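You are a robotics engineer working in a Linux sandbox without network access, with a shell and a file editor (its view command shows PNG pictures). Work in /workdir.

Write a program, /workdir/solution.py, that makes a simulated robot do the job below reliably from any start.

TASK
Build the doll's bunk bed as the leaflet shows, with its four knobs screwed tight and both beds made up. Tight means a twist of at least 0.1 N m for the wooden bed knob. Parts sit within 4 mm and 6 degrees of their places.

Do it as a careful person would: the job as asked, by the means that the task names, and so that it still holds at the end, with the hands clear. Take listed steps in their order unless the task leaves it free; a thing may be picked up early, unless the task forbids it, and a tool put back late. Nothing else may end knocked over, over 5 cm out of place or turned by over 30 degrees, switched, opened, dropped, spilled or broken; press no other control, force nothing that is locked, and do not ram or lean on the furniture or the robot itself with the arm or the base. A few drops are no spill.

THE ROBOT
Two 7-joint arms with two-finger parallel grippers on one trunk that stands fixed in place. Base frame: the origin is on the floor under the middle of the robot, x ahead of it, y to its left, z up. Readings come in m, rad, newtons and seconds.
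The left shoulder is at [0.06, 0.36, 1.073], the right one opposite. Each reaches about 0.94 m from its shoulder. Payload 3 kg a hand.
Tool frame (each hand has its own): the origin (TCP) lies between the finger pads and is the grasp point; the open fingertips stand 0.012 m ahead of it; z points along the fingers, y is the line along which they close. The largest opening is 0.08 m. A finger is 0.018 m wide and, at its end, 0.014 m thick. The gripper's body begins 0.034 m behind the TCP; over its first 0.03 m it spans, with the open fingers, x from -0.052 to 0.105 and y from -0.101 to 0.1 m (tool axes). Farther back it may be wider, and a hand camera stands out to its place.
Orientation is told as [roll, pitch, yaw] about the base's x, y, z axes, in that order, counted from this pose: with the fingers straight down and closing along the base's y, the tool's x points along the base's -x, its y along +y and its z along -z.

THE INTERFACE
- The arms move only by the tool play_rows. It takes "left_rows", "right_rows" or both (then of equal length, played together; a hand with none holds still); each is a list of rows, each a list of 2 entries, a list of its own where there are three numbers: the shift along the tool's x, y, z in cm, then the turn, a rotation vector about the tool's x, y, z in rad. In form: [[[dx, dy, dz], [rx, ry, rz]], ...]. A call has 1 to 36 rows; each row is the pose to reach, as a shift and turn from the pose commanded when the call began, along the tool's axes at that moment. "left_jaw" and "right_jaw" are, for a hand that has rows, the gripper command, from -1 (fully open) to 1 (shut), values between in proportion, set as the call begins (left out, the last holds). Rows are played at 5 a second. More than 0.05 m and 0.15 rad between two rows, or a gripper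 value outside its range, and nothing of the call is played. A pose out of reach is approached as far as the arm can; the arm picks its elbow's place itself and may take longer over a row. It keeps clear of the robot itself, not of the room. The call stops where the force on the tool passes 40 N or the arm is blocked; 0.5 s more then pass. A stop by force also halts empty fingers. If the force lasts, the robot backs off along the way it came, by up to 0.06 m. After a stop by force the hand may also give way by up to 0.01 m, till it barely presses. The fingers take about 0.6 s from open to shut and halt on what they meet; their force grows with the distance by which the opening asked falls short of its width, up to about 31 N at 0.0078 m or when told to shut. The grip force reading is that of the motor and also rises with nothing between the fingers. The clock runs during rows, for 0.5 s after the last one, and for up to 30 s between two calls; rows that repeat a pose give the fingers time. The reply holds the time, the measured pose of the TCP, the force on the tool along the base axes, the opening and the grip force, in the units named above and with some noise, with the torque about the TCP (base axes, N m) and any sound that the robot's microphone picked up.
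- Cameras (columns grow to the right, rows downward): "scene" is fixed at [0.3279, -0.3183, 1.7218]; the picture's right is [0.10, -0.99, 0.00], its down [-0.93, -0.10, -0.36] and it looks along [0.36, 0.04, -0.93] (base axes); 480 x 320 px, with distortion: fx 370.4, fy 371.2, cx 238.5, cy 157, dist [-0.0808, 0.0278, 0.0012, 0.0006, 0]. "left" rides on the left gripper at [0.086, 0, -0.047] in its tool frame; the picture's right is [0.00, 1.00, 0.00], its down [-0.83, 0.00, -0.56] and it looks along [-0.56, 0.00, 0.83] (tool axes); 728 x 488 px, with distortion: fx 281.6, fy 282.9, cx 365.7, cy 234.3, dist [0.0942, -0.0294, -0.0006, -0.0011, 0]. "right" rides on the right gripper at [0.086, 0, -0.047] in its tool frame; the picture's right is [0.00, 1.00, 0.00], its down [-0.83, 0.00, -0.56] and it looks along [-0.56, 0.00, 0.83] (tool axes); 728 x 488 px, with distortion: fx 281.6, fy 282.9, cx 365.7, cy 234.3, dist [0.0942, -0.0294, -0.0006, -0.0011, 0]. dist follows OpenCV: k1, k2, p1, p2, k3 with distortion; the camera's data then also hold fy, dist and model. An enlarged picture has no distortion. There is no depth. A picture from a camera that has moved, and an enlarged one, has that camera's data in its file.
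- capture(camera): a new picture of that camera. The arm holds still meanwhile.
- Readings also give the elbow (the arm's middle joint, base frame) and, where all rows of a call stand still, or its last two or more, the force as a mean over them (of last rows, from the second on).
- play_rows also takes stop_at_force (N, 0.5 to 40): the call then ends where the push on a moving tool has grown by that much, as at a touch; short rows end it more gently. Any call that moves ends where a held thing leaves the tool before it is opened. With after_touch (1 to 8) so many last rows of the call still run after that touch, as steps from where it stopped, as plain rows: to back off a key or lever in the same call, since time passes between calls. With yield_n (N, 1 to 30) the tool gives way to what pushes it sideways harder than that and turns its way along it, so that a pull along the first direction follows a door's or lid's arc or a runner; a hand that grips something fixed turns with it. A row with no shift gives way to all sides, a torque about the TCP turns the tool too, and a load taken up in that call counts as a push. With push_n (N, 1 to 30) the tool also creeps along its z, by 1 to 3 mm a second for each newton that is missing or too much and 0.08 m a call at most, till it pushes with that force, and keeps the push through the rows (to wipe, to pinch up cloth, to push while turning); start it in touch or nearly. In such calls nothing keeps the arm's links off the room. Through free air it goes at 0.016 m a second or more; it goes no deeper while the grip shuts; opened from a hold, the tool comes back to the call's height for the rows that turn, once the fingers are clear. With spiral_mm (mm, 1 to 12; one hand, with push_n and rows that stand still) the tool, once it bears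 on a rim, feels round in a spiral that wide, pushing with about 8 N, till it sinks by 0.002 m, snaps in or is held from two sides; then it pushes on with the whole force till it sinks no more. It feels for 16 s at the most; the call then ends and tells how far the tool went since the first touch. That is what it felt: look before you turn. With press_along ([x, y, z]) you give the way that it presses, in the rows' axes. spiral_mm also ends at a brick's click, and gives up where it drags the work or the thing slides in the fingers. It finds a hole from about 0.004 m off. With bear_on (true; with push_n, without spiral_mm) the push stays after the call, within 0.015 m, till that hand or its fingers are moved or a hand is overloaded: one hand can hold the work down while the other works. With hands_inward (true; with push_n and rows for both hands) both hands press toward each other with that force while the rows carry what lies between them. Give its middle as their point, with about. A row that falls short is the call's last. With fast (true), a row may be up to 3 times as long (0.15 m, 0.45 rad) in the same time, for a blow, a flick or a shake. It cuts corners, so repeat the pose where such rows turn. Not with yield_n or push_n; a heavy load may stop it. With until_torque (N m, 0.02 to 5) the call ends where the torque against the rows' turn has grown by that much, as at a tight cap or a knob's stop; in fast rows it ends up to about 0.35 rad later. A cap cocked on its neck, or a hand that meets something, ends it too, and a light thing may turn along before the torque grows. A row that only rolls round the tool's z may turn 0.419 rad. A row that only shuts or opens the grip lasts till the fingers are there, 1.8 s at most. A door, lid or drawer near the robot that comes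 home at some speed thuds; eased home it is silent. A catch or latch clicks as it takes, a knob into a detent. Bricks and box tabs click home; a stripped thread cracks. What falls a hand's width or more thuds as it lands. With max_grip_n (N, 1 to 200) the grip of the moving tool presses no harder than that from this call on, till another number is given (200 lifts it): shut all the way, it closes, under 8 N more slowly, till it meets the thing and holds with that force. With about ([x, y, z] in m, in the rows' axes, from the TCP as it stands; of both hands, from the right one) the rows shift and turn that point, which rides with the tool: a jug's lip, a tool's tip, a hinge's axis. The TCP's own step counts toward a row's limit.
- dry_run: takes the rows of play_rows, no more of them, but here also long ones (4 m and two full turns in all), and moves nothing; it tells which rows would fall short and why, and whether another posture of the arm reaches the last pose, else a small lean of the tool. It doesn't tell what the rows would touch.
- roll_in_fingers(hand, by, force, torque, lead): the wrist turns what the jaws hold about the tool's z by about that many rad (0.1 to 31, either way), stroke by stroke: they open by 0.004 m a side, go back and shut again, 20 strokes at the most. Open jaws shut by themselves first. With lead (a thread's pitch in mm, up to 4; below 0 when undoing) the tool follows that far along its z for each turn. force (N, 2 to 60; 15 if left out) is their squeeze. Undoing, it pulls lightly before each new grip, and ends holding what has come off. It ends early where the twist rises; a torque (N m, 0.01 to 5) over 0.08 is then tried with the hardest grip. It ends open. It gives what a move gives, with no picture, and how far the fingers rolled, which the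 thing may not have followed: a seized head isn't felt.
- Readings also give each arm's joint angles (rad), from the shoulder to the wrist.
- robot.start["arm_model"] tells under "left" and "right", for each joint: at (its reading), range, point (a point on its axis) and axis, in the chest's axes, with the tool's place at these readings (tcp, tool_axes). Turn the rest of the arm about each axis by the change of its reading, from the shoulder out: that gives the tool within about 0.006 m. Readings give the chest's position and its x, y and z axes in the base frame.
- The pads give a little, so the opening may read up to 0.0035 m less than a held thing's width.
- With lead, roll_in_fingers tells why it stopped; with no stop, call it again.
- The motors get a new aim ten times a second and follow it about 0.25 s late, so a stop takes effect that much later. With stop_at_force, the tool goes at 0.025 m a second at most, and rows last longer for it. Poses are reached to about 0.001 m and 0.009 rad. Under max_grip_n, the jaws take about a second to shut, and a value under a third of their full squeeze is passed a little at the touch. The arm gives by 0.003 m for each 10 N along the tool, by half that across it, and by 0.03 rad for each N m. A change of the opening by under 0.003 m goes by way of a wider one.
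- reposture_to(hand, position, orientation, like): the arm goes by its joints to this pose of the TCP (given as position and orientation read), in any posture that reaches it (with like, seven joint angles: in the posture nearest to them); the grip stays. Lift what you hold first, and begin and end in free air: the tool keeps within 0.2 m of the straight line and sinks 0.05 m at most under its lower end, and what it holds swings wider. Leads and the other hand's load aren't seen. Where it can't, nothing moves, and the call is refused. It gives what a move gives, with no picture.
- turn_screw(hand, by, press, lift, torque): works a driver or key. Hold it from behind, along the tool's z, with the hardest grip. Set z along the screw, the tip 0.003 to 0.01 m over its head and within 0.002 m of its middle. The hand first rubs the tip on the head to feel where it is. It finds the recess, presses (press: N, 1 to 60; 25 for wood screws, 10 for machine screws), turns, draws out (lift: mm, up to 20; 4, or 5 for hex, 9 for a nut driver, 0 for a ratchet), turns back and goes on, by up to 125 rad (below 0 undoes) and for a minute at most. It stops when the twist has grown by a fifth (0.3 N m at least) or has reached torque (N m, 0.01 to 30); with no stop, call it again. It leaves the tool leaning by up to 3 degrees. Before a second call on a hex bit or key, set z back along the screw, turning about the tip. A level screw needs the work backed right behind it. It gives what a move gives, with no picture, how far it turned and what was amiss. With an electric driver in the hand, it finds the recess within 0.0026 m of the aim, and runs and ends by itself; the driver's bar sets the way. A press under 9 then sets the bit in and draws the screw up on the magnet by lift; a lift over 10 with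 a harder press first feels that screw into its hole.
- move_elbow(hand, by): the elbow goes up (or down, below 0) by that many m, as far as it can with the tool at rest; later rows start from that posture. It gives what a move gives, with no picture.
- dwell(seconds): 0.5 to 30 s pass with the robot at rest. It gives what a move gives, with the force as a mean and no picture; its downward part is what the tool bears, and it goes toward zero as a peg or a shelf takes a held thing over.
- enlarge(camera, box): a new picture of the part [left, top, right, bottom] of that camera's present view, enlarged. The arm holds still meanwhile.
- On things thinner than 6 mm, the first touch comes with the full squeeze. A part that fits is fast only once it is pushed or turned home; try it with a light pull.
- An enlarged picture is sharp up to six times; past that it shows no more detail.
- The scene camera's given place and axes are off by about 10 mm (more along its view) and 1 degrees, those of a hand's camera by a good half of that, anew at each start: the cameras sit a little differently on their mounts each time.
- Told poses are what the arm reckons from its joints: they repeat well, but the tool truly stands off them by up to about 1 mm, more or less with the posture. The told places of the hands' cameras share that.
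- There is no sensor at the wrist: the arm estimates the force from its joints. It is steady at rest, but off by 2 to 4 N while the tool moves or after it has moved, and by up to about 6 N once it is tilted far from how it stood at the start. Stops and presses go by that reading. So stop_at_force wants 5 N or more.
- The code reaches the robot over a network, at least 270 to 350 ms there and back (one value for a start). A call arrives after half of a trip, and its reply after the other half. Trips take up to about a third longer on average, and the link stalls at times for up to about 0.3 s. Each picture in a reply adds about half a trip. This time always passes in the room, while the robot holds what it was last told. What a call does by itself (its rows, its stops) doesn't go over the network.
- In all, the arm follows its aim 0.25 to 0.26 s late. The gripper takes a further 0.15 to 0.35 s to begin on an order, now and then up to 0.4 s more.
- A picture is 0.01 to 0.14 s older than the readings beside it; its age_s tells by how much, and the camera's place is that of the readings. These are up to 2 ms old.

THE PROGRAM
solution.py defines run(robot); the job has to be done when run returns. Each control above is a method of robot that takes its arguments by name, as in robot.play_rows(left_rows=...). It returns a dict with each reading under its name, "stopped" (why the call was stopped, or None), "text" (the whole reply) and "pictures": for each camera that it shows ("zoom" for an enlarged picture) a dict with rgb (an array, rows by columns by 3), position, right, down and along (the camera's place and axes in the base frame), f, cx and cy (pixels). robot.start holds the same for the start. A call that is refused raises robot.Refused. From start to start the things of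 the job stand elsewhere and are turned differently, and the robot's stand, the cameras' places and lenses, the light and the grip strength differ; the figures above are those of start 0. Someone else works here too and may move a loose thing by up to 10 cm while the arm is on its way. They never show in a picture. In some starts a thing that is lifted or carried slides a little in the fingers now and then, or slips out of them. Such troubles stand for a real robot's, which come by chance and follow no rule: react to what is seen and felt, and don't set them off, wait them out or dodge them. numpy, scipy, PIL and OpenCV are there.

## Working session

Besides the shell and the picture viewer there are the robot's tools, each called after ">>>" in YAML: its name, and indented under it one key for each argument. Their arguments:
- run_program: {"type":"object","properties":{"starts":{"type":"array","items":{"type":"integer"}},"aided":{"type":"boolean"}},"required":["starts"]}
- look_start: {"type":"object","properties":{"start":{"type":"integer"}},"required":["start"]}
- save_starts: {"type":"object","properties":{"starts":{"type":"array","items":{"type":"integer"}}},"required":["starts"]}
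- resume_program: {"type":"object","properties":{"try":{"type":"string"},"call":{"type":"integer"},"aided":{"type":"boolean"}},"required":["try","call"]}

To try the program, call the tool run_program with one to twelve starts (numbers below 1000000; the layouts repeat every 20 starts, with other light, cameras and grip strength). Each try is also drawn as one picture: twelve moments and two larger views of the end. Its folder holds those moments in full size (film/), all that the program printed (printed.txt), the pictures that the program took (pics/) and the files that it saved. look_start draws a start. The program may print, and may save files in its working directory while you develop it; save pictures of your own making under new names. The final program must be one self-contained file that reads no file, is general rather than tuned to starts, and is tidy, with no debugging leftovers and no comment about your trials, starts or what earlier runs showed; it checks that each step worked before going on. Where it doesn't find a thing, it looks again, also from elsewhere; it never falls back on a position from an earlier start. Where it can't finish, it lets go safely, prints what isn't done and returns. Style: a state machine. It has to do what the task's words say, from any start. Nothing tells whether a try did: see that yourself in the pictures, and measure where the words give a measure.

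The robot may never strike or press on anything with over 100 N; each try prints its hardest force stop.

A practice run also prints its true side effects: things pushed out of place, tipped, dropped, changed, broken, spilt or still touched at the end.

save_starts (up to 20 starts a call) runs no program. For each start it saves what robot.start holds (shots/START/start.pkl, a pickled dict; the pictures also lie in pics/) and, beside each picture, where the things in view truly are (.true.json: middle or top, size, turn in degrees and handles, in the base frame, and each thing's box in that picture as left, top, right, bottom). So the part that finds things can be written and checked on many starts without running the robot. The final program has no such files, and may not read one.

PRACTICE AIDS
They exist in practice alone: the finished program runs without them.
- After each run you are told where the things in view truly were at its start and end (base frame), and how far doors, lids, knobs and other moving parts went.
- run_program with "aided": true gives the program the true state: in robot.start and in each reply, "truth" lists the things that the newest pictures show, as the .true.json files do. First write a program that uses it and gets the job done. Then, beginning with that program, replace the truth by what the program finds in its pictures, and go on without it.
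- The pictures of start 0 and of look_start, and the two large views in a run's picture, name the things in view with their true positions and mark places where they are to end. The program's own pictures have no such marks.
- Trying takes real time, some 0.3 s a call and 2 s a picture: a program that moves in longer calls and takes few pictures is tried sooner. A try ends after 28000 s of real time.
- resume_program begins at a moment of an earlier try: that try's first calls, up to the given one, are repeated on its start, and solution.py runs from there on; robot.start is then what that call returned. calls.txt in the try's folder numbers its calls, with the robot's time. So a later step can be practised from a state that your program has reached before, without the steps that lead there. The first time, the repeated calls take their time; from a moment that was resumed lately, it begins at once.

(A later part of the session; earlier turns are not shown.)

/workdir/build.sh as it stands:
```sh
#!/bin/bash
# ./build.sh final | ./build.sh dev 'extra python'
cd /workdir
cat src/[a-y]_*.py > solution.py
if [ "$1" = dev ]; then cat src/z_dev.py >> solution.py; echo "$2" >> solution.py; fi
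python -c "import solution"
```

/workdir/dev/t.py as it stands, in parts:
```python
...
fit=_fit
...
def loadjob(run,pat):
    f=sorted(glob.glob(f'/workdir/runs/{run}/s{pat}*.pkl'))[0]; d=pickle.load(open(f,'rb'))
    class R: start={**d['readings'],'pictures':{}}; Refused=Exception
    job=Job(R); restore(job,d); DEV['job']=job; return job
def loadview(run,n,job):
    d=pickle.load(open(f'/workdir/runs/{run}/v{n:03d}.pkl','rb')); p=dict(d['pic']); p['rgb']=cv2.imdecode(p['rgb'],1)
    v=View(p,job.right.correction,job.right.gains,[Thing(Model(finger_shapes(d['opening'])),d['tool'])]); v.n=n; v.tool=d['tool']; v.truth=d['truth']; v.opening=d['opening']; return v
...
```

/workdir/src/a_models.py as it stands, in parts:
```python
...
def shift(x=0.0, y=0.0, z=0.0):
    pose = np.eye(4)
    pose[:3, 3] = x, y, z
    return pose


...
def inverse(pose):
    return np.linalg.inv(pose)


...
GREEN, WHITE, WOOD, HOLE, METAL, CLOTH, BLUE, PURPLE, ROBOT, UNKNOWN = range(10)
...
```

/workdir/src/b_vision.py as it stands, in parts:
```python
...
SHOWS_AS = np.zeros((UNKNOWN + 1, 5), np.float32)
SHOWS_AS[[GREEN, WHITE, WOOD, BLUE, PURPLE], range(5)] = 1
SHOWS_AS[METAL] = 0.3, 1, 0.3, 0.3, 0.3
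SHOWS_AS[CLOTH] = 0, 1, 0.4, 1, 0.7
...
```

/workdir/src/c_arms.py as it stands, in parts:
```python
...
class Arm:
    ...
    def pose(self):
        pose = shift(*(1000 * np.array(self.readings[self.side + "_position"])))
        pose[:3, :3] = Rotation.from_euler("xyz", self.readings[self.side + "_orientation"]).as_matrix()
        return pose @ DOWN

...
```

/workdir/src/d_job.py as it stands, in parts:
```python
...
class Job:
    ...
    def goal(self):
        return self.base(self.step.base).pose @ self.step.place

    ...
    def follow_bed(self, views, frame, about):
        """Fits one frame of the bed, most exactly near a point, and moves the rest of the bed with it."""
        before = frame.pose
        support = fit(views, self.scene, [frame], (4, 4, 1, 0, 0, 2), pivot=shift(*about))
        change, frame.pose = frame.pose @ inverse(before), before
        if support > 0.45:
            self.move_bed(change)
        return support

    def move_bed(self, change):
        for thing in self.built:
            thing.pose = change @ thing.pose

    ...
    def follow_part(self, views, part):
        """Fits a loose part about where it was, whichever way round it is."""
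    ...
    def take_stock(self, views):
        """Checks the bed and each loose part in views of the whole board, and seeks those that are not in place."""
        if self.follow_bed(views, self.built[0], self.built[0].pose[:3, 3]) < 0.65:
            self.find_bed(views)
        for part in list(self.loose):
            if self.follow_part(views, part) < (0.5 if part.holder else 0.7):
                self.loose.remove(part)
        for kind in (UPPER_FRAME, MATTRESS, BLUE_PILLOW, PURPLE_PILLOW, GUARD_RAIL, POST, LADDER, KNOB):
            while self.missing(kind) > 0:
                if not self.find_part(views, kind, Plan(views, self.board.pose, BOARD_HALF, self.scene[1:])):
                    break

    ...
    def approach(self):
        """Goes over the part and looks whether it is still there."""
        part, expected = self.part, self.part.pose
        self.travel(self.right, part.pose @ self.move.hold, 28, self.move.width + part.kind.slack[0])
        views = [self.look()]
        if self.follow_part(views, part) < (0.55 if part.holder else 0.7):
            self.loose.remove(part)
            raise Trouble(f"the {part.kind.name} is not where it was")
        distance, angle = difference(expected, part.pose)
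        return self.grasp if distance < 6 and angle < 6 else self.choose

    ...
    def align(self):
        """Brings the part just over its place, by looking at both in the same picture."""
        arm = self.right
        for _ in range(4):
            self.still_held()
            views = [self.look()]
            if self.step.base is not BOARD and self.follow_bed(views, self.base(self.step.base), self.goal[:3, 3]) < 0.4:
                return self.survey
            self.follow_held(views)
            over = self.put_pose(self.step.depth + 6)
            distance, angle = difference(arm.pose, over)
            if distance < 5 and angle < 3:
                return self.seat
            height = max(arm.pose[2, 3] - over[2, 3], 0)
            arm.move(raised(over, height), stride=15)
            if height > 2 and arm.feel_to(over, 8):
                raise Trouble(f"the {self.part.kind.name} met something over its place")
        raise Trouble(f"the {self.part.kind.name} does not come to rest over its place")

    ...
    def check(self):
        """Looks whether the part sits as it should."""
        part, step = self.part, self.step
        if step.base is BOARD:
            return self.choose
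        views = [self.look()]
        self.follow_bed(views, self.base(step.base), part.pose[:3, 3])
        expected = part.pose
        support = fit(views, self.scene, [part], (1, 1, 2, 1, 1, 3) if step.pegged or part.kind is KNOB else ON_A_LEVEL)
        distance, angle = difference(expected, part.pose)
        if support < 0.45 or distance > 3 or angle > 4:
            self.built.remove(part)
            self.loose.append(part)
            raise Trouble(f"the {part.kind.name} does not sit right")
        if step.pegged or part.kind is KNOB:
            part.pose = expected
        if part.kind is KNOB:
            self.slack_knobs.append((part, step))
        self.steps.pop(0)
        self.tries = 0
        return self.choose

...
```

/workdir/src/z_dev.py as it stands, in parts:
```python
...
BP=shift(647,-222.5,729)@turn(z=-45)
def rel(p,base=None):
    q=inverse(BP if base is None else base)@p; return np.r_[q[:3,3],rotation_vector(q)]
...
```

```bash
cd /workdir; python - <<'E'
p='src/b_vision.py'; s=open(p).read()
s=s.replace('''SHOWS_AS[METAL] =''','''SHOWS_AS[[BLUE, PURPLE], WHITE] = 0.3
SHOWS_AS[METAL] =''')
open(p,'w').write(s)
p='src/d_job.py'; s=open(p).read()
s=s.replace('''        before = frame.pose
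        support = fit(views, self.scene, [frame], (4, 4, 1, 0, 0, 2), pivot=shift(*about))
        change, frame.pose = frame.pose @ inverse(before), before
        if support > 0.45:''','''        self.move_bed(shift(z=self.board.pose[2, 3] - self.built[0].pose[2, 3]))
        before = frame.pose
        support = fit(views, self.scene, [frame], (4, 4, 0.4, 0, 0, 2), pivot=shift(*about))
        change, frame.pose = frame.pose @ inverse(before), before
        if support > 0.55:''')
s=s.replace("if self.follow_part(views, part) < (0.55 if part.holder else 0.7):\n            self.loose.remove(part)\n","if self.follow_part(views, part) < (0.55 if part.holder or self.tries else 0.8):\n")
s=s.replace("if self.follow_part(views, part) < (0.5 if part.holder else 0.7):","if self.follow_part(views, part) < (0.55 if part.holder else 0.85):")
s=s.replace("self.built[0].pose[:3, 3]) < 0.65:","self.built[0].pose[:3, 3]) < 0.75:")
s=s.replace("self.goal[:3, 3]) < 0.4:","self.goal[:3, 3]) < 0.55:")
s=s.replace("if support < 0.45 or distance > 3","if support < 0.55 or distance > 3")
open(p,'w').write(s)
E
cat > dev/q1.py <<'E'
exec(open('/workdir/dev/t.py').read())
for run,n in (('014_start0',32),('014_start1',29),('014_start2',32)):
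    job=loadjob(run,f'{n:03d}_approach'); v=loadview(run,n+2,job); p0=job.part.pose
    for d in (0,6,12,30):
        job.part.pose=p0@shift(0,d); print(run,d,round(fit([v],job.scene,[job.part],(5,5,0,0,0,5),4),2),rel(job.part.pose))
    job=loadjob(run,f'016_approach'); v=loadview(run,19,job); p0=job.part.pose
    for d in (0,6,12,30,-12,-30,80):
        job.part.pose=p0@shift(d); print(run,d,round(fit([v],job.scene,[job.part],(5,5,0,0,0,5),4),2),rel(job.part.pose))
    job=loadjob(run,f'016_approach'); vs=[loadview(run,k,job) for k in (3,5,7)]
    print([round(job.follow_part(vs,p),2) for p in job.loose])
    f=job.built[0]
    for d in (0,20.7): f.pose=BP@shift(d,30); print('frame',fit(vs,job.scene,[f],(4,4,0.4,0,0,2)))
E
python dev/q1.py; ./build.sh dev 'STOP=lambda job,name: name in ("give_up",) or job.tries>=3'
```

```text
014_start0 0 0.85 [352.54 -14.58  -0.02   0.     0.   179.88]
014_start0 6 0.85 [352.54 -14.6   -0.02   0.     0.   179.88]
014_start0 12 0.36 [352.51 -25.34  -0.02   0.     0.   179.94]
014_start0 30 0.17 [352.36 -43.01  -0.02   0.     0.   179.52]
014_start0 0 0.99 [225.63 -14.73  -0.02   0.     0.     0.05]
014_start0 6 0.99 [225.64 -14.73  -0.02   0.     0.     0.05]
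014_start0 12 0.99 [225.64 -14.73  -0.02   0.     0.     0.05]
014_start0 30 0.77 [253.44 -14.71  -0.02   0.     0.     0.04]
014_start0 -12 0.66 [219.79 -14.74  -0.02   0.     0.     0.04]
014_start0 -30 0.62 [199.32 -14.75  -0.02   0.     0.     0.05]
014_start0 80 0.68 [302.82 -14.67  -0.02   0.     0.     0.04]
[np.float64(0.94), np.float64(0.99), np.float64(0.87), np.float64(0.86), np.float64(0.76), np.float64(0.98), np.float64(0.96), np.float64(0.95), np.float64(0.93), np.float64(0.92), np.float64(0.95), np.float64(0.91), np.float64(0.91), np.float64(0.9), np.float64(0.9)]
frame 0.9155856727976767
frame 0.5648076923076922
014_start1 0 0.86 [ 351.6   -15.49    0.1    -0.     -0.   -179.95]
014_start1 6 0.86 [ 351.6   -15.55    0.1    -0.     -0.   -179.95]
014_start1 12 0.35 [ 351.59  -27.04    0.1    -0.     -0.   -179.86]
014_start1 30 0.17 [ 351.6   -45.38    0.1    -0.     -0.   -179.87]
014_start1 0 0.99 [225.19 -15.46   0.1    0.     0.    -0.06]
014_start1 6 0.99 [225.19 -15.46   0.1    0.     0.    -0.06]
014_start1 12 0.99 [225.2  -15.46   0.1    0.     0.    -0.06]
014_start1 30 0.69 [253.83 -15.49   0.1    0.     0.    -0.07]
014_start1 -12 0.99 [225.18 -15.46   0.1    0.     0.    -0.06]
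014_start1 -30 0.61 [196.83 -15.42   0.1    0.     0.    -0.07]
014_start1 80 0.61 [304.13 -15.54   0.1    0.     0.    -0.05]
[np.float64(0.94), np.float64(0.99), np.float64(0.94), np.float64(0.91), np.float64(0.88), np.float64(0.95), np.float64(0.96), np.float64(0.94), np.float64(0.96), np.float64(0.95), np.float64(0.96), np.float64(0.94), np.float64(0.93), np.float64(0.93), np.float64(0.93)]
frame 0.9428571428571427
frame 0.5708295350957157
014_start2 0 0.92 [351.51 -14.18   0.28   0.     0.   179.99]
014_start2 6 0.92 [351.51 -14.21   0.28   0.     0.   179.99]
014_start2 12 0.38 [ 351.49  -26.8     0.28   -0.     -0.   -179.95]
014_start2 30 0.16 [ 351.51  -43.82    0.28   -0.     -0.   -179.73]
014_start2 0 0.99 [225.05 -14.64   0.28   0.     0.     0.18]
014_start2 6 0.99 [225.06 -14.64   0.28   0.     0.     0.17]
014_start2 12 0.99 [225.06 -14.64   0.28   0.     0.     0.17]
014_start2 30 0.73 [254.88 -14.56   0.28   0.     0.     0.17]
014_start2 -12 0.99 [225.04 -14.64   0.28   0.     0.     0.17]
014_start2 -30 0.61 [196.85 -14.73   0.28   0.     0.     0.17]
014_start2 80 0.65 [302.97 -14.42   0.28   0.     0.     0.16]
[np.float64(0.95), np.float64(0.99), np.float64(0.99), np.float64(0.92), np.float64(0.91), np.float64(0.91), np.float64(0.95), np.float64(0.92), np.float64(0.96), np.float64(0.94), np.float64(0.95), np.float64(0.94), np.float64(0.93), np.float64(0.91), np.float64(0.93)]
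frame 0.9567518248175184
frame 0.5870909090909091
```

>>> run_program:
  starts: [3,4,5]

```text
start 3: the program ran to its end; ended at 477 s after 206 calls; force stops 0; side effects: none; picture: runs/015_start3/film.png
truly, at the start (base frame, m): upper bunk frame middle [0.898, -0.339, 0.737], turned -45.0 degrees; bed post middle [0.488, 0.099, 0.788], turned -45.0 degrees; bed post middle [0.53, 0.057, 0.788], turned -45.0 degrees; bed post middle [0.573, 0.014, 0.788], turned -45.0 degrees; bed post middle [0.615, -0.028, 0.788], turned -45.0 degrees; doll mattress middle [0.795, -0.392, 0.74], turned -45.0 degrees; blue doll pillow middle [0.885, -0.482, 0.737], turned -45.0 degrees; doll mattress middle [0.728, -0.46, 0.74], turned -45.0 degrees; purple doll pillow middle [0.818, -0.549, 0.737], turned -45.0 degrees; guard rail middle [0.467, -0.156, 0.749], turned -45.0 degrees; bunk ladder middle [0.368, -0.064, 0.798], turned -45.0 degrees; wooden bed knob middle [0.438, 0.049, 0.739], turned -45.0 degrees; wooden bed knob middle [0.481, 0.007, 0.739], turned -45.0 degrees; wooden bed knob middle [0.523, -0.035, 0.739], turned -45.0 degrees; wooden bed knob middle [0.566, -0.078, 0.739], turned -45.0 degrees; lower bunk frame middle [0.668, -0.202, 0.749], turned -45.0 degrees
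truly, at the end (base frame, m): upper bunk frame middle [0.669, -0.206, 0.852], turned -47.0 degrees; bed post middle [0.58, -0.166, 0.811], turned -50.0 degrees; bed post middle [0.702, -0.296, 0.811], turned -50.0 degrees; bed post middle [0.636, -0.114, 0.811], turned -49.0 degrees; bed post middle [0.757, -0.244, 0.811], turned -46.0 degrees; doll mattress middle [0.669, -0.205, 0.761], turned -47.0 degrees; blue doll pillow middle [0.631, -0.165, 0.78], turned -47.0 degrees; doll mattress middle [0.728, -0.46, 0.74], turned -45.0 degrees; purple doll pillow middle [0.818, -0.549, 0.737], turned -45.0 degrees; guard rail middle [0.467, -0.156, 0.749], turned -45.0 degrees; bunk ladder middle [0.368, -0.064, 0.798], turned -45.0 degrees; wooden bed knob middle [0.702, -0.296, 0.872], turned -32.0 degrees; wooden bed knob middle [0.636, -0.114, 0.872], turned -26.0 degrees; wooden bed knob middle [0.58, -0.166, 0.872], turned -31.0 degrees; wooden bed knob middle [0.839, -0.348, 0.739], turned -18.0 degrees; lower bunk frame middle [0.669, -0.205, 0.749], turned -47.0 degrees
seat: the knob does not go in
recover: the right hand did not arrive: it fell short
release: the right hand did not arrive: it fell short
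t 476.9 calls 206 cpu 32

start 4: the program ran to its end; ended at 1322 s after 576 calls; force stops 0; side effects: db upper is still touched; picture: runs/015_start4/film.png
truly, at the start (base frame, m): upper bunk frame middle [0.898, -0.34, 0.737], turned -45.0 degrees; bed post middle [0.488, 0.099, 0.788], turned -45.0 degrees; bed post middle [0.53, 0.056, 0.788], turned -45.0 degrees; bed post middle [0.573, 0.014, 0.788], turned -45.0 degrees; bed post middle [0.615, -0.028, 0.788], turned -45.0 degrees; doll mattress middle [0.795, -0.393, 0.74], turned -45.0 degrees; blue doll pillow middle [0.885, -0.482, 0.737], turned -45.0 degrees; doll mattress middle [0.728, -0.46, 0.74], turned -45.0 degrees; purple doll pillow middle [0.818, -0.55, 0.737], turned -45.0 degrees; guard rail middle [0.467, -0.156, 0.749], turned -45.0 degrees; bunk ladder middle [0.368, -0.064, 0.798], turned -45.0 degrees; wooden bed knob middle [0.438, 0.049, 0.739], turned -45.0 degrees; wooden bed knob middle [0.481, 0.007, 0.739], turned -45.0 degrees; wooden bed knob middle [0.523, -0.035, 0.739], turned -45.0 degrees; wooden bed knob middle [0.566, -0.078, 0.739], turned -45.0 degrees; doll bunk leaflet middle [0.859, -0.026, 0.853], turned -44.0 degrees
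truly, at the end (base frame, m): upper bunk frame middle [0.782, -0.404, 1.023], turned -135.0 degrees; bed post middle [0.579, -0.165, 0.811], turned -46.0 degrees; bed post middle [0.704, -0.291, 0.811], turned -45.0 degrees; bed post middle [0.633, -0.112, 0.811], turned -45.0 degrees; bed post middle [0.758, -0.238, 0.811], turned -46.0 degrees; doll mattress middle [0.668, -0.202, 0.761], turned -45.0 degrees; blue doll pillow middle [0.628, -0.161, 0.78], turned -45.0 degrees; doll mattress middle [0.728, -0.46, 0.74], turned -45.0 degrees; purple doll pillow middle [0.818, -0.55, 0.737], turned -45.0 degrees; guard rail middle [0.467, -0.156, 0.749], turned -45.0 degrees; bunk ladder middle [0.368, -0.064, 0.798], turned -45.0 degrees; wooden bed knob middle [0.438, 0.049, 0.739], turned -45.0 degrees; wooden bed knob middle [0.481, 0.007, 0.739], turned -45.0 degrees; wooden bed knob middle [0.523, -0.035, 0.739], turned -45.0 degrees; wooden bed knob middle [0.566, -0.078, 0.739], turned -45.0 degrees; lower bunk frame middle [0.668, -0.201, 0.749], turned -45.0 degrees
survey: the bed is not to be seen
survey: the bed is not to be seen
survey: the bed is not to be seen
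t 1321.2 calls 576 cpu 297

start 5: the program ran to its end; ended at 761 s after 332 calls; force stops 0; side effects: db upper is still touched; picture: runs/015_start5/film.png
truly, at the start (base frame, m): upper bunk frame middle [0.898, -0.339, 0.737], turned -45.0 degrees; bed post middle [0.488, 0.099, 0.788], turned -45.0 degrees; bed post middle [0.53, 0.057, 0.788], turned -45.0 degrees; bed post middle [0.573, 0.014, 0.788], turned -45.0 degrees; bed post middle [0.615, -0.028, 0.788], turned -45.0 degrees; doll mattress middle [0.795, -0.392, 0.74], turned -45.0 degrees; blue doll pillow middle [0.885, -0.482, 0.737], turned -45.0 degrees; doll mattress middle [0.728, -0.46, 0.74], turned -45.0 degrees; purple doll pillow middle [0.818, -0.549, 0.737], turned -45.0 degrees; guard rail middle [0.467, -0.156, 0.749], turned -45.0 degrees; bunk ladder middle [0.368, -0.064, 0.798], turned -45.0 degrees; wooden bed knob middle [0.438, 0.049, 0.739], turned -45.0 degrees; wooden bed knob middle [0.481, 0.007, 0.739], turned -45.0 degrees; wooden bed knob middle [0.523, -0.035, 0.739], turned -45.0 degrees; wooden bed knob middle [0.566, -0.078, 0.739], turned -45.0 degrees; doll bunk leaflet middle [0.834, -0.009, 0.853], turned -47.0 degrees
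truly, at the end (base frame, m): upper bunk frame middle [0.781, -0.406, 1.024], turned -135.0 degrees; bed post middle [0.578, -0.164, 0.811], turned -45.0 degrees; bed post middle [0.704, -0.29, 0.811], turned -45.0 degrees; bed post middle [0.632, -0.11, 0.811], turned -45.0 degrees; bed post middle [0.757, -0.236, 0.811], turned -45.0 degrees; doll mattress middle [0.668, -0.2, 0.761], turned -45.0 degrees; blue doll pillow middle [0.628, -0.159, 0.78], turned -45.0 degrees; doll mattress middle [0.728, -0.46, 0.74], turned -45.0 degrees; purple doll pillow middle [0.818, -0.549, 0.737], turned -45.0 degrees; guard rail middle [0.467, -0.156, 0.749], turned -45.0 degrees; bunk ladder middle [0.368, -0.064, 0.798], turned -45.0 degrees; wooden bed knob middle [0.438, 0.049, 0.739], turned -45.0 degrees; wooden bed knob middle [0.481, 0.007, 0.739], turned -45.0 degrees; wooden bed knob middle [0.523, -0.035, 0.739], turned -45.0 degrees; wooden bed knob middle [0.566, -0.078, 0.739], turned -45.0 degrees; lower bunk frame middle [0.668, -0.2, 0.749], turned -45.0 degrees
survey: the bed is not to be seen
survey: the bed is not to be seen
survey: the bed is not to be seen
t 760.5 calls 332 cpu 153
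```

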